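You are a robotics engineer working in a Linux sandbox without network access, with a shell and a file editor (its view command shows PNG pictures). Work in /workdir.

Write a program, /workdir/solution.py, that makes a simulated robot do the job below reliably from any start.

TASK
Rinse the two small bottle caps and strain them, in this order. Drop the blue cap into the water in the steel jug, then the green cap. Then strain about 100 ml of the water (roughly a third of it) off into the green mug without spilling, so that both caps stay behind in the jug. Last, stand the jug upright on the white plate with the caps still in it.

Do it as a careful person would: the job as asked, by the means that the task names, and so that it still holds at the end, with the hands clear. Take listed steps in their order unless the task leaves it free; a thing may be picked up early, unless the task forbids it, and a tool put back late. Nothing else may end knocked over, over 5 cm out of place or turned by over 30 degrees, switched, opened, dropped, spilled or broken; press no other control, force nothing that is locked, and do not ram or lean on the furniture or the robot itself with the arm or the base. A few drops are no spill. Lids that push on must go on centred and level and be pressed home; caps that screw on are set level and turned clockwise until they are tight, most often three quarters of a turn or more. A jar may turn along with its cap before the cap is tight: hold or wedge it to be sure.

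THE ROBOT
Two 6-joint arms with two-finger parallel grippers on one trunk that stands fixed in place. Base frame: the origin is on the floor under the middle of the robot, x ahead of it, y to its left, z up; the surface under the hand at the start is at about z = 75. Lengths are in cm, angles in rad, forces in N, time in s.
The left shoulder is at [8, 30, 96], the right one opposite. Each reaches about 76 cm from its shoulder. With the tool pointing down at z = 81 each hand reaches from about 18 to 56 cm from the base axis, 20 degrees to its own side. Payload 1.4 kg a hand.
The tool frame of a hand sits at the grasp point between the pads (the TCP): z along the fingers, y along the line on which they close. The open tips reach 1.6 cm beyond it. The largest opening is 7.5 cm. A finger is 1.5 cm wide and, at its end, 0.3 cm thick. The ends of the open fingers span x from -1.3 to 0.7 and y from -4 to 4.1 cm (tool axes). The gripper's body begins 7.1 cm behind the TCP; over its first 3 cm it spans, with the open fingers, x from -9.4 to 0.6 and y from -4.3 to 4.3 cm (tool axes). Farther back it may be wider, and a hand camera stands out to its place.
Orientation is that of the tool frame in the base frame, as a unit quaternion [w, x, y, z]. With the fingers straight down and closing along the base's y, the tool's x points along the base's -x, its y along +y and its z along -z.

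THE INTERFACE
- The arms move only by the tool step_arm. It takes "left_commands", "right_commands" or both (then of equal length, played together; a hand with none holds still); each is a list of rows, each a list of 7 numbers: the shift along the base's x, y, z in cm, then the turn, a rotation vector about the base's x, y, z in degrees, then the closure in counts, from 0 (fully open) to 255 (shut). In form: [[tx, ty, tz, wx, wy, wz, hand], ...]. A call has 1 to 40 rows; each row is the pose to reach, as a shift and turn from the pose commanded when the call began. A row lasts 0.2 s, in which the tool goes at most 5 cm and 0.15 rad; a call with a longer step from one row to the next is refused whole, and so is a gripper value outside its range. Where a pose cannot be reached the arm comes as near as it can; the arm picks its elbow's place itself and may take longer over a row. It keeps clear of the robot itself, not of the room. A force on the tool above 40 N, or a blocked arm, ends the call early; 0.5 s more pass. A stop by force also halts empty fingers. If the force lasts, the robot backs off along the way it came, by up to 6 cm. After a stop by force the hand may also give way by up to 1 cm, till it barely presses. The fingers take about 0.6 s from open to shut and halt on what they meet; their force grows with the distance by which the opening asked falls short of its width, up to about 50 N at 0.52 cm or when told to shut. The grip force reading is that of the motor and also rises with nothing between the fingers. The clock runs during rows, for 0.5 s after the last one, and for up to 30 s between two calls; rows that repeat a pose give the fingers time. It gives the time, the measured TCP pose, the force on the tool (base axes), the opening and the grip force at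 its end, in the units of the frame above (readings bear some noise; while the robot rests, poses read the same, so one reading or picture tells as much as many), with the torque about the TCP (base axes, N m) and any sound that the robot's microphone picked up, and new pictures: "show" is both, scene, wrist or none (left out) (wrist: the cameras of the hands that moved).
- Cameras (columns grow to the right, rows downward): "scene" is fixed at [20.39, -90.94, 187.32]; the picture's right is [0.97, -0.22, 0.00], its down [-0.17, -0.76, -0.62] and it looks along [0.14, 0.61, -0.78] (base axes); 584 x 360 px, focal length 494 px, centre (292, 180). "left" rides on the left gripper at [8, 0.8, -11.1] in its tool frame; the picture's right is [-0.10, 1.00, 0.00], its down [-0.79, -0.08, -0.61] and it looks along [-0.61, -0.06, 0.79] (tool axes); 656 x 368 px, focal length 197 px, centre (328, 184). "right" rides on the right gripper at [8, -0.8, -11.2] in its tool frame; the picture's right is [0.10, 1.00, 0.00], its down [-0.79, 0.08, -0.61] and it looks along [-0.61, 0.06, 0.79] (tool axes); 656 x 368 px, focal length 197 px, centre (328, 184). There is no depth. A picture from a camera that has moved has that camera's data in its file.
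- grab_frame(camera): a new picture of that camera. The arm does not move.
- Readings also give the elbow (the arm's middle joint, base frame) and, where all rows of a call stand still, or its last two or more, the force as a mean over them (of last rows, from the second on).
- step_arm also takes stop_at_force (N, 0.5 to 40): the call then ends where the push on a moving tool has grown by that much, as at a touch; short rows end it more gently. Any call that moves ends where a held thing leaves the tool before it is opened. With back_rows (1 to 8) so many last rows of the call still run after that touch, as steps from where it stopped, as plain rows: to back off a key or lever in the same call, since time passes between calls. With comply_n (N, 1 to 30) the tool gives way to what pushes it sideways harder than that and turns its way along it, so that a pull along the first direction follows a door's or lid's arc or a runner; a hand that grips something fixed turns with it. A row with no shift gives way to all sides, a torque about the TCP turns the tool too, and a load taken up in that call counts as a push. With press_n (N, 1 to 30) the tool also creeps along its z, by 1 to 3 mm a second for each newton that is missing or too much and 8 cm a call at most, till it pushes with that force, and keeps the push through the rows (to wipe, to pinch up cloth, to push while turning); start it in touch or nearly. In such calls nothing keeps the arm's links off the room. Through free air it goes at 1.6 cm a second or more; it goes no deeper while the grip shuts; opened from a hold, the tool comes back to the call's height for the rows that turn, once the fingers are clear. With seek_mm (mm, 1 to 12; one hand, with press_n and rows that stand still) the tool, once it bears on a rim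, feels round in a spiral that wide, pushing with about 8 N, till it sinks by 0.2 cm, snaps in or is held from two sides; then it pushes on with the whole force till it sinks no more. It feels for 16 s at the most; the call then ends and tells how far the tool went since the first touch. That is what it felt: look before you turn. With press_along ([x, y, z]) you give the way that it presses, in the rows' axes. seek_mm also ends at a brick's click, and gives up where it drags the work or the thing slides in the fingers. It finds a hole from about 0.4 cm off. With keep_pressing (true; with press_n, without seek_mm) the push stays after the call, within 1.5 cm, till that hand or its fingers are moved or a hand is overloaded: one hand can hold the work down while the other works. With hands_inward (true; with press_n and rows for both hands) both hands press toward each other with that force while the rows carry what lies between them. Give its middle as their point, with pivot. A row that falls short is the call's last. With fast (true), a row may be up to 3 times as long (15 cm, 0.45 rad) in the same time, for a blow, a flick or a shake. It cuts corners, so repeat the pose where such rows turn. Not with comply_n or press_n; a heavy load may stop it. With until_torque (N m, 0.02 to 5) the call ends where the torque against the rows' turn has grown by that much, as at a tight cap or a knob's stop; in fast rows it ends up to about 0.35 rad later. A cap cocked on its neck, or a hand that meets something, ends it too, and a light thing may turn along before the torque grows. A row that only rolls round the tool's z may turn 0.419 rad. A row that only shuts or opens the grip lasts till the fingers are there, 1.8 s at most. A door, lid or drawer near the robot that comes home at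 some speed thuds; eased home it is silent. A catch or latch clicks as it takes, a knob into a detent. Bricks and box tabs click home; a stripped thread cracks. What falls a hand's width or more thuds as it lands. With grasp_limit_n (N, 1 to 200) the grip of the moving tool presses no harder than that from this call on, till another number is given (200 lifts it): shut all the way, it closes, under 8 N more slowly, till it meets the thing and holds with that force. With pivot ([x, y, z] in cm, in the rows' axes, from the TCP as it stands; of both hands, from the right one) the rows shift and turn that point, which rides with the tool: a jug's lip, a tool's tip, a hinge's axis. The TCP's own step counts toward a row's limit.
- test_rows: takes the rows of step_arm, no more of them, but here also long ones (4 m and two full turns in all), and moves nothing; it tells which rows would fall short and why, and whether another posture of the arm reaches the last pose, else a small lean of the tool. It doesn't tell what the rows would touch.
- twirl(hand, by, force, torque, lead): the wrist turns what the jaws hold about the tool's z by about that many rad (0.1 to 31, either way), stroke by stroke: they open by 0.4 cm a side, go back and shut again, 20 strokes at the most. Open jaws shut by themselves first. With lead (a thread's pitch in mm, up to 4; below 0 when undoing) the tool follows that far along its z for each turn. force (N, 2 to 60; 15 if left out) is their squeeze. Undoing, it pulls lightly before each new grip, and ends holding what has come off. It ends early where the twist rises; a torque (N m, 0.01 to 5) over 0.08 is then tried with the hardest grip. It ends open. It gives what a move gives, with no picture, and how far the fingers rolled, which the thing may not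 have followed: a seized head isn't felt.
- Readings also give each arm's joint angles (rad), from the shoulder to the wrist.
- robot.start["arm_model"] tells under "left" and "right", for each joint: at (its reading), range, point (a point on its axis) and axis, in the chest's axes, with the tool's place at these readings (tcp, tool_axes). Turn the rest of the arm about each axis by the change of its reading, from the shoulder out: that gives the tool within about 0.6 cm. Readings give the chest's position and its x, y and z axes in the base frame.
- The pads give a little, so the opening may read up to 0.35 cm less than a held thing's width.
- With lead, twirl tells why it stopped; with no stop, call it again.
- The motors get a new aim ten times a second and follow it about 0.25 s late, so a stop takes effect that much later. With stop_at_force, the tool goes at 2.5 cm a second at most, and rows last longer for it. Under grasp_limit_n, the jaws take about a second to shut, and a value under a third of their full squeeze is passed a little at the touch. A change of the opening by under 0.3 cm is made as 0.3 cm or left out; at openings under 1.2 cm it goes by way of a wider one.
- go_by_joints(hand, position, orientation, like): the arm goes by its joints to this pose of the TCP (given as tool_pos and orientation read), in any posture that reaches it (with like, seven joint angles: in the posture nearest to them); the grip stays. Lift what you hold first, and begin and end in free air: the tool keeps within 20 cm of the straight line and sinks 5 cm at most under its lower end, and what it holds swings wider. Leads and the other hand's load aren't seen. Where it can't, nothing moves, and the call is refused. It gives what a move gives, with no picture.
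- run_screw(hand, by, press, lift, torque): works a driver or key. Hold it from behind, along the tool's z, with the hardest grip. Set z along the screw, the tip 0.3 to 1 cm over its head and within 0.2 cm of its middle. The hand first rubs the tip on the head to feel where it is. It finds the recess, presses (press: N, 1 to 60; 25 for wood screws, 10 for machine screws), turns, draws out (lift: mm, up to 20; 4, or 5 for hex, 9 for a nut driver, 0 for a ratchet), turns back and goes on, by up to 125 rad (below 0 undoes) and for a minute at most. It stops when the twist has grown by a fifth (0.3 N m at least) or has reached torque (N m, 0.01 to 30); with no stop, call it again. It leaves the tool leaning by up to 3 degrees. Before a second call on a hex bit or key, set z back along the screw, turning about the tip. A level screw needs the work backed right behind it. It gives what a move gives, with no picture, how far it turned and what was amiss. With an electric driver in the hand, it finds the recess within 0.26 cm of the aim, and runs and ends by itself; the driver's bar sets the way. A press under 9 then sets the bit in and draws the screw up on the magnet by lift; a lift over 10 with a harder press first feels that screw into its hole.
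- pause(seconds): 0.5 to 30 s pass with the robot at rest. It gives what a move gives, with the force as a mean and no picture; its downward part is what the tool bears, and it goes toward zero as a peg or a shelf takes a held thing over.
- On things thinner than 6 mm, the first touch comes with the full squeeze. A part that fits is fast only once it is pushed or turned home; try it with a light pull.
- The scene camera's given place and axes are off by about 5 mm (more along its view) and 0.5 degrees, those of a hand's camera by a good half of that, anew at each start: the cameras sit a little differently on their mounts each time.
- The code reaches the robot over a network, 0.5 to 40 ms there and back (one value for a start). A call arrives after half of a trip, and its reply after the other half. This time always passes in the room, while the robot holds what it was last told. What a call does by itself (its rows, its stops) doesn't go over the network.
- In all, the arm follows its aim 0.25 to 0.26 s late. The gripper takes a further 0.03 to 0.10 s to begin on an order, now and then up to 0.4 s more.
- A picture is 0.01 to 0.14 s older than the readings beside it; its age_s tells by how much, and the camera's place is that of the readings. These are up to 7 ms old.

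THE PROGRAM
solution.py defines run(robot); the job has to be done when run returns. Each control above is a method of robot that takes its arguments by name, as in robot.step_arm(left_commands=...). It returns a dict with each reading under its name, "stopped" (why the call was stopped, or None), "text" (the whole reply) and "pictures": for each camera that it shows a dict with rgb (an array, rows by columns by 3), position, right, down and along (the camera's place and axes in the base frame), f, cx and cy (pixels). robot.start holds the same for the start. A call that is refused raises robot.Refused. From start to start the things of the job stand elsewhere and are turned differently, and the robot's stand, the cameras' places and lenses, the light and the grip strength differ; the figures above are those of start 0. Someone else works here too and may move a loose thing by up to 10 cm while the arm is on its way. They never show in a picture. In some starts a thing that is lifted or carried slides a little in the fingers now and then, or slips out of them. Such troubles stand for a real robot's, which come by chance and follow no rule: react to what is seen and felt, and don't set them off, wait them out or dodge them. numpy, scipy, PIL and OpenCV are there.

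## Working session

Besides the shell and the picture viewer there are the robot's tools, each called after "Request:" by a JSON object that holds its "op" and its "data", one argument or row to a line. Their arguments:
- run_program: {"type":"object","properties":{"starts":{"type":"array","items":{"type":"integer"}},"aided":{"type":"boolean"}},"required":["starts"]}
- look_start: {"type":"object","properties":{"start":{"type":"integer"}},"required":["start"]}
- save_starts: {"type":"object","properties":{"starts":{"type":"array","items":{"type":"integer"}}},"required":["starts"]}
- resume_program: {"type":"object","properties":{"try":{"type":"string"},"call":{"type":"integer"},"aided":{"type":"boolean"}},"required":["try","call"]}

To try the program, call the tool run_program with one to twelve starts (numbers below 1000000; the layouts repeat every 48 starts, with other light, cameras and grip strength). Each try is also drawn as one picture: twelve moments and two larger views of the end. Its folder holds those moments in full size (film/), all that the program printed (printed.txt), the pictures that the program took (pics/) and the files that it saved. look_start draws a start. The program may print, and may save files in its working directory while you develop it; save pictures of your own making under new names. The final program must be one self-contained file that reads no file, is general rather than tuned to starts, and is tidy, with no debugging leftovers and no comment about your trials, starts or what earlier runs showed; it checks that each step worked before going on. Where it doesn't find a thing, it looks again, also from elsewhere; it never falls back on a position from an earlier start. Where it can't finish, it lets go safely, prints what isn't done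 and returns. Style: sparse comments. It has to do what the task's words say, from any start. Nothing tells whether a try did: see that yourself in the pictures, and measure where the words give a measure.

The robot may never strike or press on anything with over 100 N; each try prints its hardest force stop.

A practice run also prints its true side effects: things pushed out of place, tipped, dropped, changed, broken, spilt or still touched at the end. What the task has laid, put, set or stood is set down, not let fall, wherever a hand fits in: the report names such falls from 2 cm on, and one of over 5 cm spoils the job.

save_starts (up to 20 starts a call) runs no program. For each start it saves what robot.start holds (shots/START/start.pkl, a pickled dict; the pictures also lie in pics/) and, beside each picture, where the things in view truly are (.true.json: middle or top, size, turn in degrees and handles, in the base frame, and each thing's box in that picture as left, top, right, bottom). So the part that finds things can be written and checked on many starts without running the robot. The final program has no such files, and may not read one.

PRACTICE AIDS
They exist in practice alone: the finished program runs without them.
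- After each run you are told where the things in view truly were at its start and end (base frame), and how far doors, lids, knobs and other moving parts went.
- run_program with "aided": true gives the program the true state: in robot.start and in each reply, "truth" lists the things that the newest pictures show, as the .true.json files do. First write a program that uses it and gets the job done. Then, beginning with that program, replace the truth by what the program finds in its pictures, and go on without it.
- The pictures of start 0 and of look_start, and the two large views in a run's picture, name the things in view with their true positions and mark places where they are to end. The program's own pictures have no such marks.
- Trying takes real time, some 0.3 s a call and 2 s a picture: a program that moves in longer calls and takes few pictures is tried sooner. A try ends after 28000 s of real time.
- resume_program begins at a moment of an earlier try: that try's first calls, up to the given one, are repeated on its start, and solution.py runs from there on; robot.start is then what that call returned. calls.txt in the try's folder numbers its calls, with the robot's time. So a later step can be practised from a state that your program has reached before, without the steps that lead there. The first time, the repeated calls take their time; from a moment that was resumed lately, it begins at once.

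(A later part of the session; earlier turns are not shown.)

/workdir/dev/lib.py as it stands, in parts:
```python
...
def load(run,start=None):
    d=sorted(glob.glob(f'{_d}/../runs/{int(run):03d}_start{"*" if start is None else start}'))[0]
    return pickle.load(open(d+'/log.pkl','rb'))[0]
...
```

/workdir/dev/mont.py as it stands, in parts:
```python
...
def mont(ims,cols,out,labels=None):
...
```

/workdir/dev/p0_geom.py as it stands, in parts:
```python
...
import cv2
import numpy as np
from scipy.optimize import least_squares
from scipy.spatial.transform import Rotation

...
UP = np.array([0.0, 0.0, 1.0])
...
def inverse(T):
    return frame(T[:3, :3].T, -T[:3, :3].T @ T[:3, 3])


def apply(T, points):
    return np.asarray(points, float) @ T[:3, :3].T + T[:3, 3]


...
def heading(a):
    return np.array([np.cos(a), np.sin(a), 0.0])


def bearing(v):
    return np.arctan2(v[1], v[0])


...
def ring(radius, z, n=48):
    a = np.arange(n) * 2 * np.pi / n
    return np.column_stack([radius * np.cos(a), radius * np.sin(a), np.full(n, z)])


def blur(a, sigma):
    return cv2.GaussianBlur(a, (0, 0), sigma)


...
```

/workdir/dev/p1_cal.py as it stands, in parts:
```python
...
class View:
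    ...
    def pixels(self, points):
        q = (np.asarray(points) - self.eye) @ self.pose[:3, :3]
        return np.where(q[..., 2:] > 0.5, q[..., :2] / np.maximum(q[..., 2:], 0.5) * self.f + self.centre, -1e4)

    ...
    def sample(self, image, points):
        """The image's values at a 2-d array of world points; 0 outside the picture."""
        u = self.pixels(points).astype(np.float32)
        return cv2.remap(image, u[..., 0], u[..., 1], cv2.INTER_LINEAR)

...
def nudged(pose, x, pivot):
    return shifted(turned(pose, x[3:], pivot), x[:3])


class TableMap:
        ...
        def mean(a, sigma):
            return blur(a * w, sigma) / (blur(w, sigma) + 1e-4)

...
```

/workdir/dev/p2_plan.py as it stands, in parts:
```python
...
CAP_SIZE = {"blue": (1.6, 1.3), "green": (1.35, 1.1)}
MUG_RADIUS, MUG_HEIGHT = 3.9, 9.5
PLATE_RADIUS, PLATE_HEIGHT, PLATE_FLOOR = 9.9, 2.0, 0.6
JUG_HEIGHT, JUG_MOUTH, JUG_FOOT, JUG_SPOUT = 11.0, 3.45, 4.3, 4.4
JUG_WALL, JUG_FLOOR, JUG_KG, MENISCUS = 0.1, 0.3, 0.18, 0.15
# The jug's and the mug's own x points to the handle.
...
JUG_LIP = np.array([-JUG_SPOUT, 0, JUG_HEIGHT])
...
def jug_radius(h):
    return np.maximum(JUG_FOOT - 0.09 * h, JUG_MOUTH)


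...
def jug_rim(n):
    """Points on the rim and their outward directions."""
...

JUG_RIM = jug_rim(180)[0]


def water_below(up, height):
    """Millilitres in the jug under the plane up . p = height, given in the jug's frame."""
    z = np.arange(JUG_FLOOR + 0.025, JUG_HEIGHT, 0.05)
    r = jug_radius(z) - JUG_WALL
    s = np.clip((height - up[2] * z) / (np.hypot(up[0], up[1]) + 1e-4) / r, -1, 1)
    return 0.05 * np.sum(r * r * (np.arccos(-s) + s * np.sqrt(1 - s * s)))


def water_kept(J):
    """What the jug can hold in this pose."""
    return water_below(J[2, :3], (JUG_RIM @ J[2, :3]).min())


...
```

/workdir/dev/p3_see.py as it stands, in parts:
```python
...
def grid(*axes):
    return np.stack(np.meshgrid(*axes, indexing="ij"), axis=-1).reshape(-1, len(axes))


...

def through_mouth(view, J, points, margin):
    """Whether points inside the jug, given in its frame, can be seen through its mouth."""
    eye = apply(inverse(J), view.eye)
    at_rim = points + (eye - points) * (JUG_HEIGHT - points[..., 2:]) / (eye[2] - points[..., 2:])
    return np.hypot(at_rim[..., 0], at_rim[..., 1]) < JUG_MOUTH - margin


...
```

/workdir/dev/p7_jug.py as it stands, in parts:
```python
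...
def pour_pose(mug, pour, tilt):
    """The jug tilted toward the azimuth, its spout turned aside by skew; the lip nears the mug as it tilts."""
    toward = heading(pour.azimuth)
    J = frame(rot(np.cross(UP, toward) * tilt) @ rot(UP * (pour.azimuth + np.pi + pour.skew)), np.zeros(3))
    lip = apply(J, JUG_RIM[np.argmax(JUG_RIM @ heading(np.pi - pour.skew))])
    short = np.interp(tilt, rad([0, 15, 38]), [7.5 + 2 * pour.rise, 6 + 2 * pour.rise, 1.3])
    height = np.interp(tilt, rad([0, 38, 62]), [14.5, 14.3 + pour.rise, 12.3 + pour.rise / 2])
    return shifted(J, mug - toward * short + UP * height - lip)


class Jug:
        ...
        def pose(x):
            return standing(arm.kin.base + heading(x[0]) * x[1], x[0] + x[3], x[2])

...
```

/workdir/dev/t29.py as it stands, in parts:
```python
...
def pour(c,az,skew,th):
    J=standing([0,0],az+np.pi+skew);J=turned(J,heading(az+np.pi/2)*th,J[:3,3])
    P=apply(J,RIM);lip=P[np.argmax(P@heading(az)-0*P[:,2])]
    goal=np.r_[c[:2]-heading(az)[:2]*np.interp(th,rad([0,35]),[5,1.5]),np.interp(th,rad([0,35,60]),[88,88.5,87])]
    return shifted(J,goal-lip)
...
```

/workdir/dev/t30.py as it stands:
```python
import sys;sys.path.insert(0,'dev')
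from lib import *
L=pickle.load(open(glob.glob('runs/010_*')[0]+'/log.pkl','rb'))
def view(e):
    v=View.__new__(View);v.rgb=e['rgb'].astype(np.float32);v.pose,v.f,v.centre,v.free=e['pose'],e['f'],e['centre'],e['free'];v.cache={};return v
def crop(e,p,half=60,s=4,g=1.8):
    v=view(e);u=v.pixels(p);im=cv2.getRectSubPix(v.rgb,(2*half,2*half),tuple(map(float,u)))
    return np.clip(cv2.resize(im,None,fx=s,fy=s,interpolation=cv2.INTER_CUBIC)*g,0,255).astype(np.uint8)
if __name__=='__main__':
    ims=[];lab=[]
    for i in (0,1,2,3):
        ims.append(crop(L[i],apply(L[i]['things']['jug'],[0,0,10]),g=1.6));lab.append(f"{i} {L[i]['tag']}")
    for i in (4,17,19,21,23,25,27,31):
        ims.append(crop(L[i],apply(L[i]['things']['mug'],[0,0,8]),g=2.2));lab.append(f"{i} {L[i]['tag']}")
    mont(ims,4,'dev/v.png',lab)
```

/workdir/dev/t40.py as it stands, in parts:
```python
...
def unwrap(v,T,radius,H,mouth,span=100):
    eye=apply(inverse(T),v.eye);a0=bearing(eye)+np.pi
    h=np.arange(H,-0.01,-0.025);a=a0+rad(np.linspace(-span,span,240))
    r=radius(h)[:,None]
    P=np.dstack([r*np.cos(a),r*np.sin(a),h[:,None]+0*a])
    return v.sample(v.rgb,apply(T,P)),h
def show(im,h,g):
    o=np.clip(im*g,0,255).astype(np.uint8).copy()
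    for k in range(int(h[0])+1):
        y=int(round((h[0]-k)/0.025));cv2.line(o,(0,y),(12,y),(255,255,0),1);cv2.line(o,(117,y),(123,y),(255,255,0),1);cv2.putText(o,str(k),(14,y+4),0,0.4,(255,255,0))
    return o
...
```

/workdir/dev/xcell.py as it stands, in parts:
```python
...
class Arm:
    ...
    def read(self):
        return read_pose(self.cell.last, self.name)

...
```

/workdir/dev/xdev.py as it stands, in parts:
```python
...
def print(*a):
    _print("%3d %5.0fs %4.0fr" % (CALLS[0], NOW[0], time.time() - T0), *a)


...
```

View /workdir/dev/v.png

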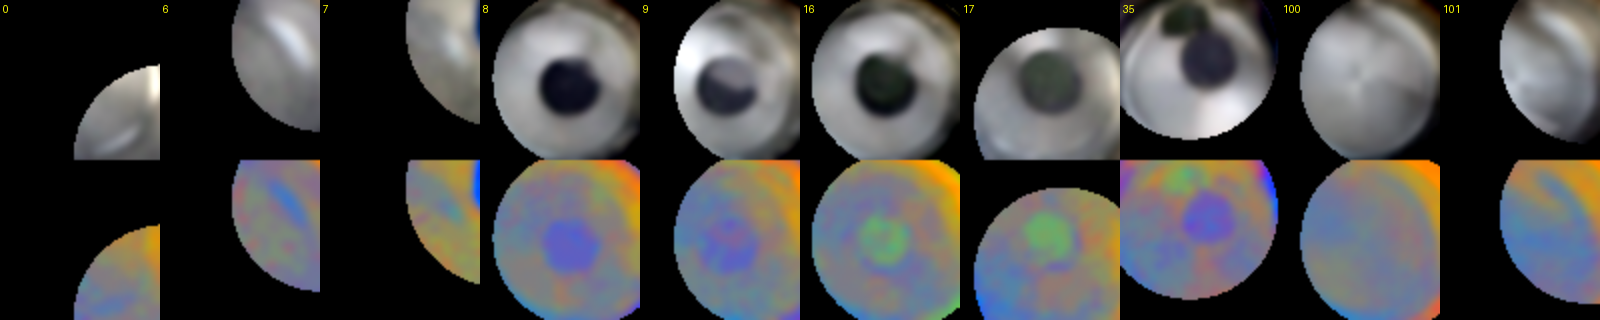

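View /workdir/dev/z.png

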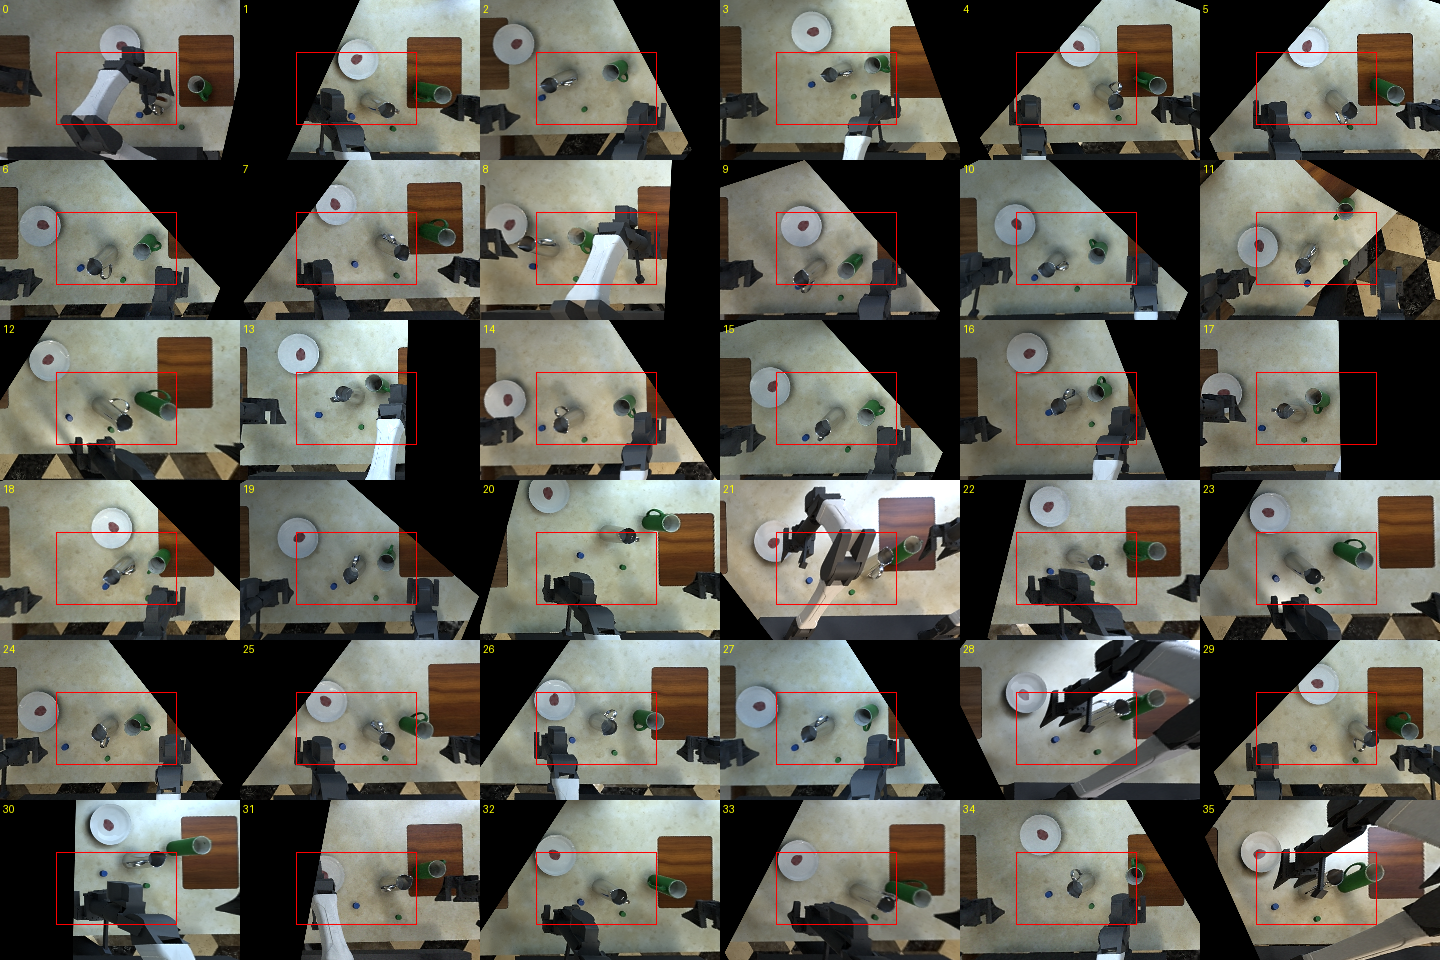

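```bash
cd /workdir; python3 - <<'E'
p='dev/p3_see.py';s=open(p).read()
a=s.index('def through_mouth')
s=s[:a]+'''def through_mouth(view, name, T, points):
    """Whether points inside a vessel, given in its frame, can be seen through its mouth."""
    vessel, eye = VESSELS[name], apply(inverse(T), view.eye)
    at_rim = points + (eye - points) * (vessel.height - points[..., 2:]) / (eye[2] - points[..., 2:])
    inside = np.hypot(at_rim[..., 0], at_rim[..., 1]) < vessel.radius(vessel.height) - 0.3
    return inside & (view.sample(view.free, apply(T, points)) > 0)


def fit_mouth(view, name, T):
    """A vessel's pose, moved a little so that its rim matches this one picture."""
    points, out = VESSELS[name].rim
    grey = np.where(view.free, blur(view.rgb.mean(axis=2), 0.7), np.float32("nan"))
    spread, x, pivot = np.array([0.4, 0.4, 0.4, 0.001, 0.001, 0.1]), np.zeros(6), apply(T, UP * points[0, 2])
    for reach in (0.5, 0.3, 0.2):
        P, offsets = nudged(T, x, pivot), np.arange(-reach, reach + 0.01, 0.02)
        across = apply(P, points[:, None] + out[:, None] * offsets[:, None])
        slope = np.nan_to_num(np.gradient(blur(view.sample(grey, across), 1.0), axis=1))
        seen = view.pixels(across[np.arange(len(points)), np.argmax(slope, axis=1)])
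        along = np.gradient(view.pixels(apply(P, points)), axis=0)
        normal = along[:, ::-1] * [1, -1] / (np.linalg.norm(along, axis=1, keepdims=True) + 1e-6)
        normal *= np.clip(2 * slope.max(axis=1, keepdims=True), 0, 1.6)

        def misses(x):
            return np.r_[((view.pixels(apply(nudged(T, x, pivot), points)) - seen) * normal).sum(axis=1), x / spread]

        x = least_squares(misses, x, x_scale=spread, loss="soft_l1").x
    return nudged(T, x, pivot)


def water_level(view, name, T):
    """Height of the water line on a vessel's far wall, and how plain that line is."""
    T, vessel, half = fit_mouth(view, name, T), VESSELS[name], 18
    eye = apply(inverse(T), view.eye)
    heights = np.arange(vessel.levels[0] - 0.05 * half, vessel.levels[1] + 0.05 * half, 0.05)
    a = bearing(eye) + np.pi + np.linspace(-1, 1, 41)
    x, y = vessel.radius(heights)[:, None] * np.cos(a), vessel.radius(heights)[:, None] * np.sin(a)
    wall = np.dstack([x, y, heights[:, None] - x * T[2, 0] - y * T[2, 1]])
    colours = view.sample(np.log(view.rgb + 8), apply(T, wall))
    colours = 4 * colours - 3 * colours.mean(axis=2, keepdims=True)
    colours, seen = cv2.blur(colours, (5, 1)), through_mouth(view, name, T, wall)
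    slant = (0.85 * np.hypot(eye[0], eye[1]) + 3.5) / (eye[2] - 5)
    h = 0.05 * np.arange(-half, half + 1)
    soft, band = 0.9 * np.linalg.norm(eye - UP * 5) / view.f / slant, 0.25 / slant
    # The meniscus is a band that may look like either side, so both of its edges are fitted.
    models = [np.column_stack([h ** 0, h, h ** 2]),
              np.column_stack([h ** 0, h, np.tanh((h - band / 2) / soft), np.tanh((h + band / 2) / soft)])]
    unexplained = np.array([np.eye(len(h)) - basis @ np.linalg.pinv(basis) for basis in models])
    scores = []
    for i in range(len(heights) - 2 * half):
        strip = colours[i:i + len(h), seen[i:i + len(h)].all(axis=0)]
        smooth, stepped = (np.tensordot(unexplained, strip, 1) ** 2).sum(axis=(1, 3)) + 0.003
        scores.append(np.log(smooth / stepped).sum() / max(strip.shape[1], 20))
    scores, levels = np.array(scores), heights[half:-half]
    best = np.argmax(scores)
    weights = np.exp((scores - scores[best]) / 0.1) * (abs(levels - levels[best]) < 0.5)
    water_level.curve = levels, scores, T
    return np.average(levels, weights=weights), scores[best]


def shows_inside(view, J, name):
    """Whether the jug's floor shows a dark disc with the tint of a cap."""
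    points = grid(np.arange(-4, 4, 0.1), np.arange(-4, 4, 0.1), [2.5]).reshape(80, 80, 3)
    seen = through_mouth(view, "jug", J, points) & (np.linalg.norm(points[..., :2], axis=2) < 3.9)
    colours = view.sample(np.log(blur(view.rgb, 1.0) + 8), apply(J, points)) * seen[..., None]
    radius = np.linalg.norm(points[20:61, 20:61, :2], axis=2) / CAP_SIZE[name][0]
    means, shares = [], []
    for zone in (radius < 0.7, (radius > 1) & (radius < 1.25)):
        kernel = np.float32(zone / zone.sum())
        shares.append(cv2.filter2D(np.float32(seen), -1, kernel, borderType=cv2.BORDER_CONSTANT))
        means.append(cv2.filter2D(colours, -1, kernel, borderType=cv2.BORDER_CONSTANT) / (shares[-1][..., None] + 1e-3))
    r, g, b = cv2.split(means[0] - means[1])
    tint = b - g if name == "blue" else 2 * g - r - b
    return np.max(np.minimum(tint / 0.015, -g / 0.04) * (shares[0] > 0.7) * (shares[1] > 0.4))
'''
open(p,'w').write(s)
p='dev/p2_plan.py';s=open(p).read()
s=s.replace("JUG_WALL, JUG_FLOOR, JUG_KG, MENISCUS = 0.1, 0.3, 0.18, 0.15","JUG_WALL, JUG_FLOOR, JUG_KG = 0.1, 0.3, 0.18")
s=s.replace("MUG_RADIUS, MUG_HEIGHT = 3.9, 9.5","MUG_RADIUS, MUG_HEIGHT, MUG_BORE, MUG_FLOOR = 3.9, 9.5, 3.55, 1.0")
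s=s.replace('''JUG_RIM = jug_rim(180)[0]
''','''# The rim's inner edge, the inner radius by height, and the range in which the water line is looked for.
Vessel = namedtuple("Vessel", "height rim radius levels")
VESSELS = {"jug": Vessel(JUG_HEIGHT, jug_rim(90), lambda h: jug_radius(h) - JUG_WALL, (2.8, 8.4)),
           "mug": Vessel(MUG_HEIGHT, (ring(MUG_BORE, MUG_HEIGHT, 90), ring(1, 0, 90)), lambda h: MUG_BORE + 0 * h,
                         (0.6, 5.6))}
''')
s=s.replace('''    """What the jug can hold in this pose."""
    return water_below(J[2, :3], (JUG_RIM @ J[2, :3]).min())''','''    """What the jug can hold in this pose. Its narrow spout lets little out before the round rim would."""
    return water_below(J[2, :3], (ring(JUG_MOUTH + 0.1, JUG_HEIGHT - 0.1, 180) @ J[2, :3]).min())''')
open(p,'w').write(s)
p='dev/p7_jug.py';s=open(p).read()
s=s.replace("    lip = apply(J, JUG_RIM[np.argmax(JUG_RIM @ heading(np.pi - pour.skew))])\n","    lip = apply(J, (JUG_LIP + heading(np.pi - pour.skew) * JUG_MOUTH + UP * JUG_HEIGHT) / 2)\n")
s=s.replace("[7.5 + 2 * pour.rise, 6 + 2 * pour.rise, 1.3]","[8 + 2 * pour.rise, 6.5 + 2 * pour.rise, 1.6]")
s=s.replace("[14.5, 14.3 + pour.rise, 12.3 + pour.rise / 2]","[14.5, 14.6 + pour.rise, 12.7 + pour.rise / 2]")
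open(p,'w').write(s)
E
cat > dev/t42.py <<'E'
import sys;sys.path.insert(0,'dev')
from t40 import *
import t30
items=[]
for run in (11,13):
    L=load(run)
    for i,e in enumerate(L):
        for n in e['notes']:
            if n[0]=='level': items.append((f'{run}:{i}','jug',view(e),n[1]))
for i in (1,2,3): items.append((f'10:{i}','jug',t30.view(t30.L[i]),t30.L[i]['things']['jug']))
for i in (1,23,26,29,31,25,28): items.append((f'13:{i}','mug',view(L[i]),L[i]['things']['mug']))
for i in (4,17,19,21,23,25,27,30,31): items.append((f'10:{i}','mug',t30.view(t30.L[i]),t30.L[i]['things']['mug']))
ims=[];lab=[]
for tag,n,v,T in items:
    h,s=water_level(v,n,T);lv,sc,P=water_level.curve
    print(tag,n,'%.2f %.2f second %.2f'%(h,s,sc[abs(lv-h)>.7].max()),(P-T)[:3,3])
    o=show(*unwrap(v,P,VESSELS[n].radius,12,9),2.5)[40:,30:210].copy()
    cv2.polylines(o,[np.c_[sc*60+40,(11-lv)*40].astype(np.int32)],False,(255,0,0));ims.append(o);lab.append(tag+' %.2f'%h)
mont(ims,10,'dev/v.png',lab)
for i in (0,6,7,8,9,16,17,19,23,26,29,31,35): print(i,['%.1f'%shows_inside(view(L[i]),L[i]['things']['jug'],n) for n in('blue','green')])
for i in (0,1,2,3): print(i,['%.1f'%shows_inside(t30.view(t30.L[i]),t30.L[i]['things']['jug'],n) for n in('blue','green')])
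E
python3 dev/t42.py
```

```text
11:1 jug 5.96 1.68 second 0.69 [0.02 0.07 0.21]
11:7 jug 6.06 1.81 second 0.69 [ 0.03  0.02 -0.02]
11:13 jug 5.79 2.12 second 0.84 [ 0.05  0.03 -0.07]
11:19 jug 5.80 1.75 second 0.83 [ 0.    0.04 -0.02]
11:25 jug 5.95 2.08 second 0.79 [-0.09  0.01  0.09]
13:19 jug 6.24 1.25 second 0.89 [-0.05 -0.02 -0.01]
13:23 jug 6.28 1.41 second 0.83 [ 0.42 -0.22 -0.14]
13:26 jug 5.35 1.58 second 0.79 [ 0.43 -0.22 -0.14]
13:29 jug 4.03 1.09 second 1.06 [ 0.43 -0.21 -0.17]
13:31 jug 3.97 1.83 second 0.69 [ 0.15 -0.11 -0.26]
10:1 jug 6.06 1.62 second 1.06 [ 0.04 -0.12 -0.05]
10:2 jug 5.89 1.79 second 0.39 [ 0.2  -0.11 -0.06]
10:3 jug 5.89 1.84 second 0.52 [ 0.08 -0.14 -0.15]
13:1 mug 5.28 1.33 second 0.57 [-0.54 -0.14  0.98]
13:23 mug 1.33 1.15 second 0.88 [-0.04  0.22  0.31]
13:26 mug 1.68 2.39 second 0.95 [0.05 0.23 0.09]
13:29 mug 3.42 1.98 second 1.08 [-0.02  0.21  0.35]
13:31 mug 2.06 0.88 second 0.86 [-0.56 -0.01  0.75]
13:25 mug 1.69 1.58 second 1.31 [ 1.69 -0.99  3.36]
13:28 mug 3.12 1.37 second 1.11 [ 1.97 -1.29  3.96]
10:4 mug 5.46 1.28 second 1.12 [-0.05  0.13  0.13]
10:17 mug 1.21 1.18 second 1.08 [ 0.04  0.04 -0.04]
10:19 mug 1.26 1.11 second 1.07 [ 0.04  0.05 -0.01]
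10:21 mug 0.82 2.06 second 1.04 [0.05 0.05 0.09]
10:23 mug 1.77 2.08 second 1.24 [0.05 0.08 0.02]
10:25 mug 2.45 2.26 second 1.13 [0.09 0.06 0.09]
10:27 mug 3.68 1.78 second 0.99 [0.09 0.1  0.17]
10:30 mug 5.30 1.18 second 0.98 [ 1.49 -0.87  2.88]
10:31 mug 4.06 1.99 second 1.20 [0.05 0.09 0.08]
0 ['1.0', '0.7']
6 ['0.3', '1.0']
7 ['1.4', '1.0']
8 ['3.7', '1.5']
9 ['2.4', '1.2']
16 ['1.2', '4.5']
17 ['1.0', '4.1']
19 ['1.2', '2.4']
23 ['1.9', '4.1']
26 ['5.1', '1.6']
29 ['4.3', '1.4']
31 ['2.2', '1.5']
35 ['4.2', '5.1']
0 ['0.7', '0.6']
1 ['0.9', '0.5']
2 ['-0.0', '0.9']
3 ['0.6', '0.6']
```

View /workdir/dev/v.png

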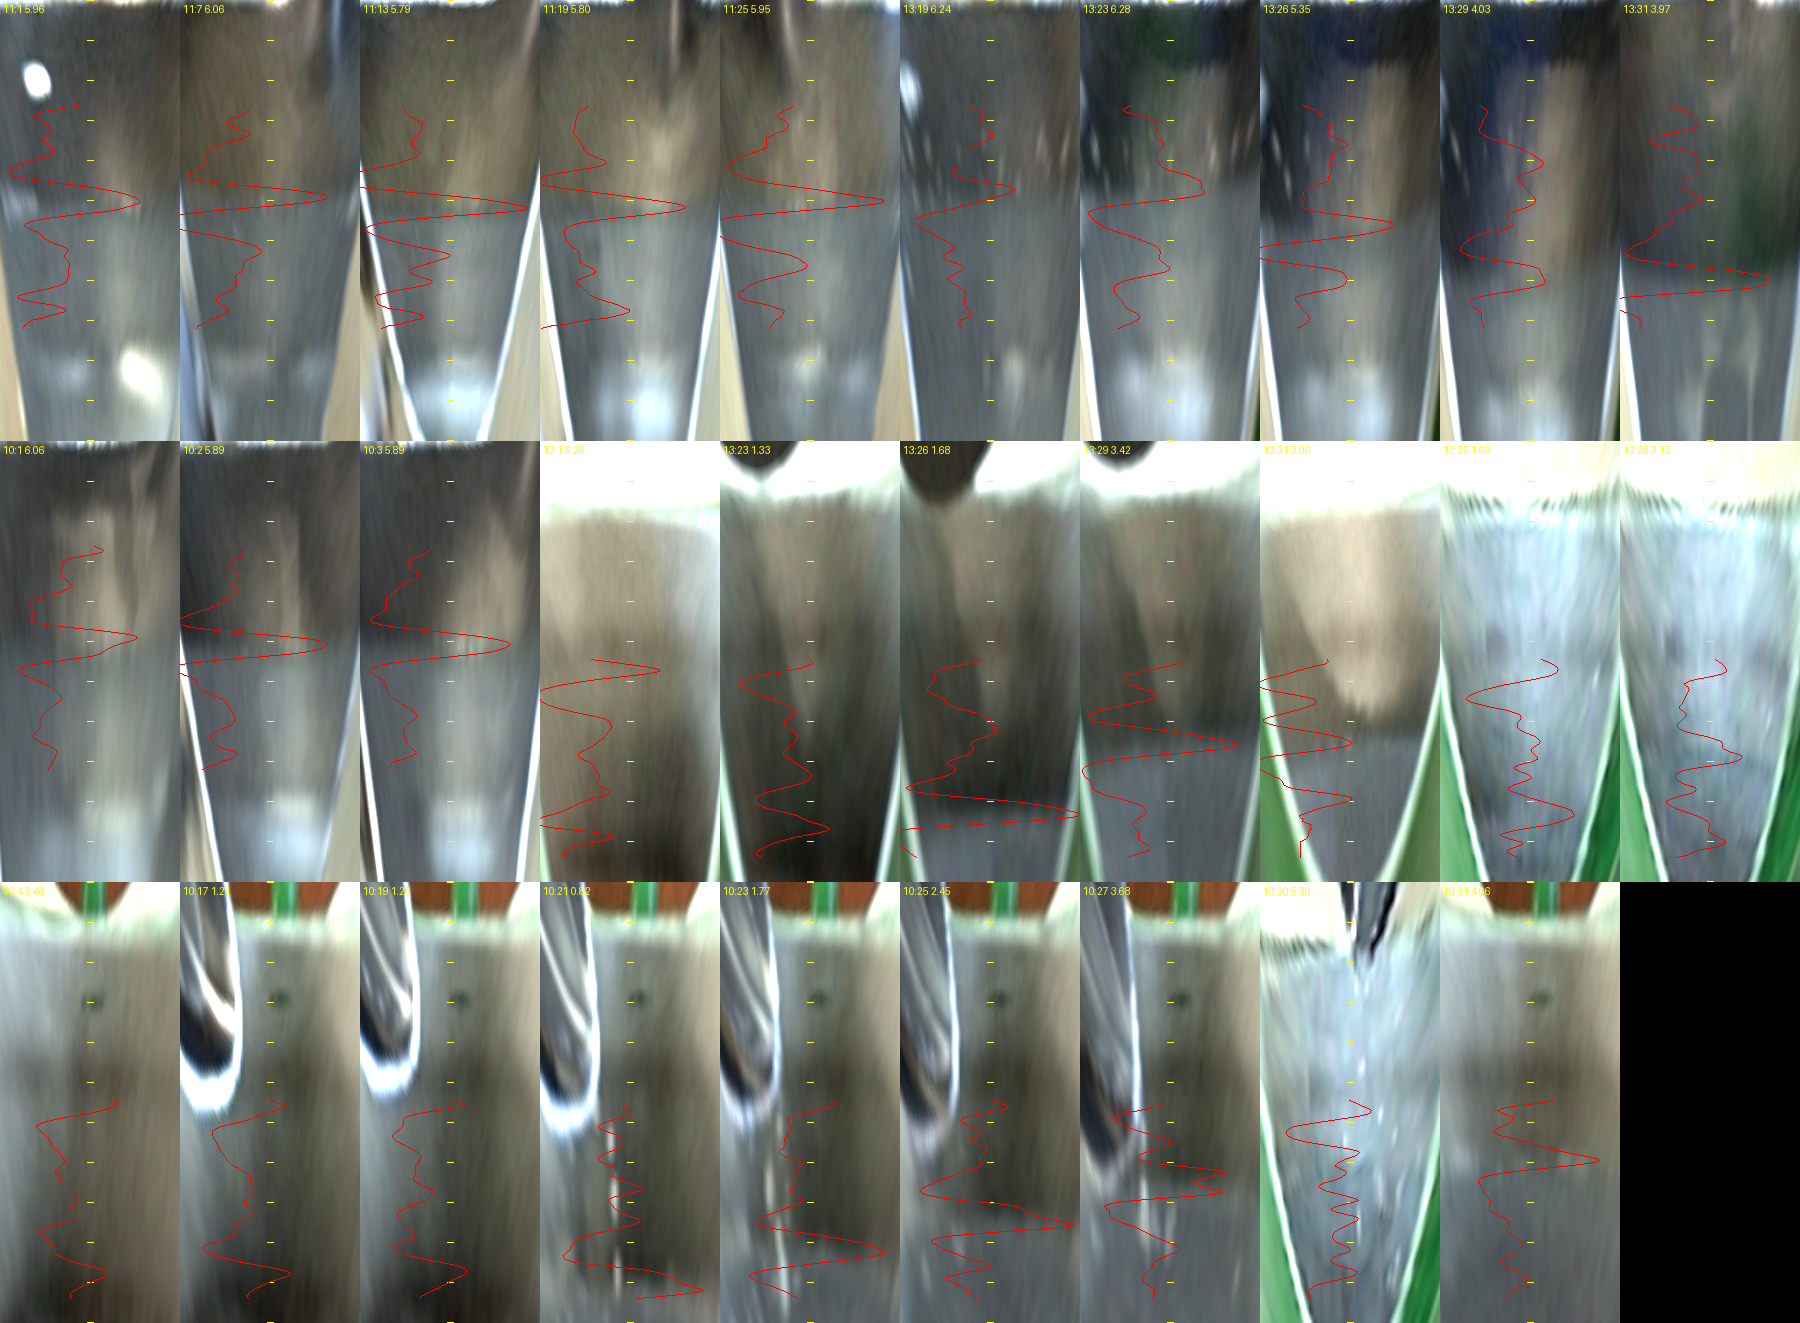

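```bash
cd /workdir; python3 - <<'E'
p='dev/p3_see.py';s=open(p).read()
a=s.index('def water_level');b=s.index('def shows_inside')
s=s[:a]+'''def water_level(view, name, T):
    """Height of the line on a vessel's far wall below which it is bluer and paler, and how plain that line is."""
    T, vessel, half = fit_mouth(view, name, T), VESSELS[name], 18
    eye = apply(inverse(T), view.eye)
    levels, h = np.arange(*vessel.levels, 0.05), 0.05 * np.arange(-half, half + 1)
    heights = levels[0] + 0.05 * np.arange(-half, len(levels) + half)
    a = bearing(eye) + np.pi + np.linspace(-1, 1, 41)
    x, y = vessel.radius(heights)[:, None] * np.cos(a), vessel.radius(heights)[:, None] * np.sin(a)
    wall = np.dstack([x, y, heights[:, None] - x * T[2, 0] - y * T[2, 1]])
    strips = sliding_window_view(cv2.blur(view.sample(np.log(view.rgb + 8), apply(T, wall)), (5, 1)), len(h), axis=0)
    seen = sliding_window_view(through_mouth(view, name, T, wall), len(h), axis=0).all(axis=2)
    r, g, b = np.moveaxis(strips @ np.linalg.pinv([h ** 0, h, np.tanh(-h / 0.25) / 2])[:, 2], 2, 0)
    steps = (np.tanh((b - r) / 0.12) + np.tanh(g / 0.25)) / 2 if name == "jug" else np.tanh((b - r) / 0.12)
    scores = (steps * seen).sum(axis=1) / np.maximum(seen.sum(axis=1), 20)
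    best = np.argmax(scores)
    # The meniscus is a band that may look like either side, so both of its edges are fitted.
    slant = (0.85 * np.hypot(eye[0], eye[1]) + 3.5) / (eye[2] - levels[best])
    soft, band = 0.9 * np.linalg.norm(eye - UP * levels[best]) / view.f / slant, 0.12 / slant
    offsets, misfit = h[half - 8:half + 9], []
    for offset in offsets:
        basis = np.array([h ** 0, h, np.tanh((h - offset - band) / soft), np.tanh((h - offset + band) / soft)])
        rest = strips[best] @ (np.eye(len(h)) - np.linalg.pinv(basis) @ basis)
        misfit.append(np.log((rest ** 2).sum(axis=(1, 2)) + 1e-4) @ seen[best] / (seen[best].sum() + 1))
    water_level.curve = levels, scores, T
    return levels[best] + np.average(offsets, weights=np.exp((min(misfit) - np.array(misfit)) / 0.05)), scores[best]


'''+s[b:]
s=s.replace("np.array([0.4, 0.4, 0.4, 0.001, 0.001, 0.1]), np.zeros(6), apply(T, UP * points[0, 2])","np.array([0.4, 0.4, 0.4 if name == \"jug\" else 0.03, 0.001, 0.001, 0.1]), np.zeros(6), apply(T, UP * points[0, 2])")
s=s.replace('''    """Whether the jug's floor shows a dark disc with the tint of a cap."""''','''    """How plainly the jug's floor shows a dark disc with the tint of a cap; from 2 on it is one."""''')
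open(p,'w').write(s)
p='dev/p0_geom.py';s=open(p).read()
s=s.replace("import numpy as np\n","import numpy as np\nfrom numpy.lib.stride_tricks import sliding_window_view\n")
open(p,'w').write(s)
E
sed -i 's/sc\*60+40/sc*120+50/' dev/t42.py; python3 dev/t42.py | head -29
```

```text
11:1 jug 5.75 0.44 second 0.11 [0.02 0.07 0.21]
11:7 jug 5.98 0.57 second 0.11 [ 0.03  0.02 -0.02]
11:13 jug 5.71 0.64 second 0.19 [ 0.05  0.03 -0.07]
11:19 jug 5.69 0.50 second 0.15 [ 0.    0.04 -0.02]
11:25 jug 5.81 0.49 second 0.08 [-0.09  0.01  0.09]
13:19 jug 6.01 0.35 second 0.09 [-0.05 -0.02 -0.01]
13:23 jug 6.34 0.34 second 0.16 [ 0.42 -0.22 -0.14]
13:26 jug 5.31 0.22 second 0.06 [ 0.43 -0.22 -0.14]
13:29 jug 4.25 0.21 second 0.12 [ 0.43 -0.21 -0.17]
13:31 jug 3.87 0.31 second 0.14 [ 0.15 -0.11 -0.26]
10:1 jug 6.04 0.15 second 0.13 [ 0.04 -0.12 -0.05]
10:2 jug 5.70 0.55 second 0.08 [ 0.2  -0.11 -0.06]
10:3 jug 5.81 0.40 second 0.10 [ 0.08 -0.14 -0.15]
13:1 mug 5.26 0.28 second 0.17 [-0.52 -0.12  0.93]
13:23 mug 0.85 0.26 second 0.15 [0.09 0.26 0.03]
13:26 mug 1.77 0.47 second 0.20 [0.1  0.25 0.  ]
13:29 mug 3.50 0.46 second 0.25 [0.13 0.26 0.03]
13:31 mug 3.99 0.85 second 0.24 [-0.46  0.    0.62]
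13:25 mug 1.46 0.28 second 0.20 [0.07 0.23 0.  ]
13:28 mug 3.45 0.59 second 0.30 [0.06 0.22 0.  ]
10:4 mug 5.48 0.16 second 0.15 [-0.05  0.1   0.05]
10:17 mug 5.94 0.38 second 0.26 [ 0.04  0.06 -0.  ]
10:19 mug 4.61 0.16 second 0.08 [0.05 0.05 0.  ]
10:21 mug 0.80 0.31 second 0.21 [0.05 0.02 0.03]
10:23 mug 1.73 0.43 second 0.20 [0.05 0.07 0.  ]
10:25 mug 2.40 0.46 second 0.33 [0.09 0.03 0.03]
10:27 mug 3.34 0.44 second 0.13 [0.1  0.05 0.06]
10:30 mug 1.45 0.18 second 0.15 [-0.02  0.08  0.  ]
10:31 mug 4.01 0.64 second 0.11 [0.05 0.07 0.03]
```

```bash
cd /workdir; python3 - <<'E'
p='dev/p3_see.py';s=open(p).read()
a=s.index('    r, g, b = np.moveaxis(strips');b=s.index('def shows_inside')
s=s[:a]+'''    share = seen / np.maximum(seen.sum(axis=1, keepdims=True), 20)
    r, g, b = np.moveaxis(strips @ np.linalg.pinv([h ** 0, h, np.tanh(-h / 0.25) / 2])[:, 2], 2, 0)
    tinted = (share * (np.tanh((b - r) / 0.12) + np.tanh(g / 0.25) * (name == "jug"))).sum(axis=1)
    # The meniscus is a band that may look like either side, so both of its edges are fitted.
    slant = (0.85 * np.hypot(eye[0], eye[1]) + 3.5) / (eye[2] - 5)
    soft, band = 0.9 * np.linalg.norm(eye - UP * 5) / view.f / slant, 0.12 / slant
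    strips = 4 * strips - 3 * strips.mean(axis=2, keepdims=True)
    smooth, stepped = (((strips - strips @ np.linalg.pinv(basis) @ basis) ** 2).sum(axis=(2, 3)) + 0.003 for basis in
                       ([h ** 0, h, h ** 2], [h ** 0, h, np.tanh((h - band) / soft), np.tanh((h + band) / soft)]))
    sharp = (share * np.log(smooth / stepped)).sum(axis=1)
    scores = sharp + 1.5 * tinted
    near = abs(levels - levels[np.argmax(scores)]) < 0.4
    water_level.curve = levels, scores, T
    return np.average(levels[near], weights=np.exp(sharp[near] / 0.1)), scores.max() - scores[~near].max()


'''+s[b:]
s=s.replace('''            return np.r_[((view.pixels(apply(nudged(T, x, pivot), points)) - seen) * normal).sum(axis=1), x / spread]

        x = least_squares(misses, x, x_scale=spread, loss="soft_l1").x''','''            miss = ((view.pixels(apply(nudged(T, x, pivot), points)) - seen) * normal).sum(axis=1)
            return np.r_[np.arcsinh(miss), x / spread]

        x = least_squares(misses, x, x_scale=spread).x''')
s=s.replace('''    spread, x, pivot = np.array([0.4, 0.4, 0.4 if name == "jug" else 0.03, 0.001, 0.001, 0.1]), np.zeros(6), apply(T, UP * points[0, 2])
''','''    spread = np.array([0.4, 0.4, 0.3 if name == "jug" else 0.03, 0.001, 0.001, 0.1])
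    x, pivot = np.zeros(6), apply(T, UP * points[0, 2])
''')
open(p,'w').write(s)
E
python3 dev/t42.py | head -29
```

```text
11:1 jug 5.96 2.32 second 0.71 [0.02 0.06 0.19]
11:7 jug 6.06 2.61 second 0.87 [ 0.04  0.03 -0.04]
11:13 jug 5.78 2.72 second 1.01 [ 0.06  0.03 -0.07]
11:19 jug 5.80 2.26 second 0.54 [-0.    0.05 -0.01]
11:25 jug 5.95 2.81 second 0.78 [-0.09  0.01  0.09]
13:19 jug 6.23 1.29 second 1.05 [-0.05 -0.02 -0.02]
13:23 jug 6.28 1.31 second 1.11 [ 0.42 -0.22 -0.15]
13:26 jug 5.35 1.34 second 0.82 [ 0.43 -0.22 -0.13]
13:29 jug 4.02 0.67 second 1.08 [ 0.43 -0.21 -0.16]
13:31 jug 3.96 1.69 second 1.11 [ 0.16 -0.11 -0.26]
10:1 jug 6.04 0.70 second 0.86 [ 0.05 -0.13 -0.05]
10:2 jug 5.90 2.89 second 0.55 [ 0.2  -0.13 -0.08]
10:3 jug 5.89 2.12 second 0.84 [ 0.08 -0.14 -0.15]
13:1 mug 5.55 0.49 second 0.55 [-0.14 -0.04  0.07]
13:23 mug 1.41 0.43 second 1.10 [0.09 0.26 0.02]
13:26 mug 1.69 1.32 second 0.99 [0.1  0.25 0.  ]
13:29 mug 3.52 1.18 second 1.24 [0.13 0.26 0.02]
13:31 mug 3.59 1.14 second 1.10 [-0.13  0.13  0.1 ]
13:25 mug 1.96 0.76 second 1.14 [0.07 0.22 0.  ]
13:28 mug 3.48 0.55 second 1.25 [0.06 0.22 0.  ]
10:4 mug 5.48 0.58 second 0.98 [-0.06  0.1   0.03]
10:17 mug 5.41 0.45 second 1.08 [ 0.04  0.06 -0.  ]
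10:19 mug 1.26 0.23 second 0.86 [0.05 0.05 0.  ]
10:21 mug 0.84 1.06 second 1.13 [0.05 0.02 0.02]
10:23 mug 1.78 1.25 second 1.53 [0.05 0.07 0.  ]
10:25 mug 2.47 0.98 second 1.51 [0.09 0.03 0.02]
10:27 mug 3.32 0.19 second 0.89 [0.1  0.04 0.03]
10:30 mug 4.03 0.07 second 1.12 [-0.03  0.08  0.  ]
10:31 mug 4.07 1.49 second 1.36 [0.05 0.06 0.03]
```

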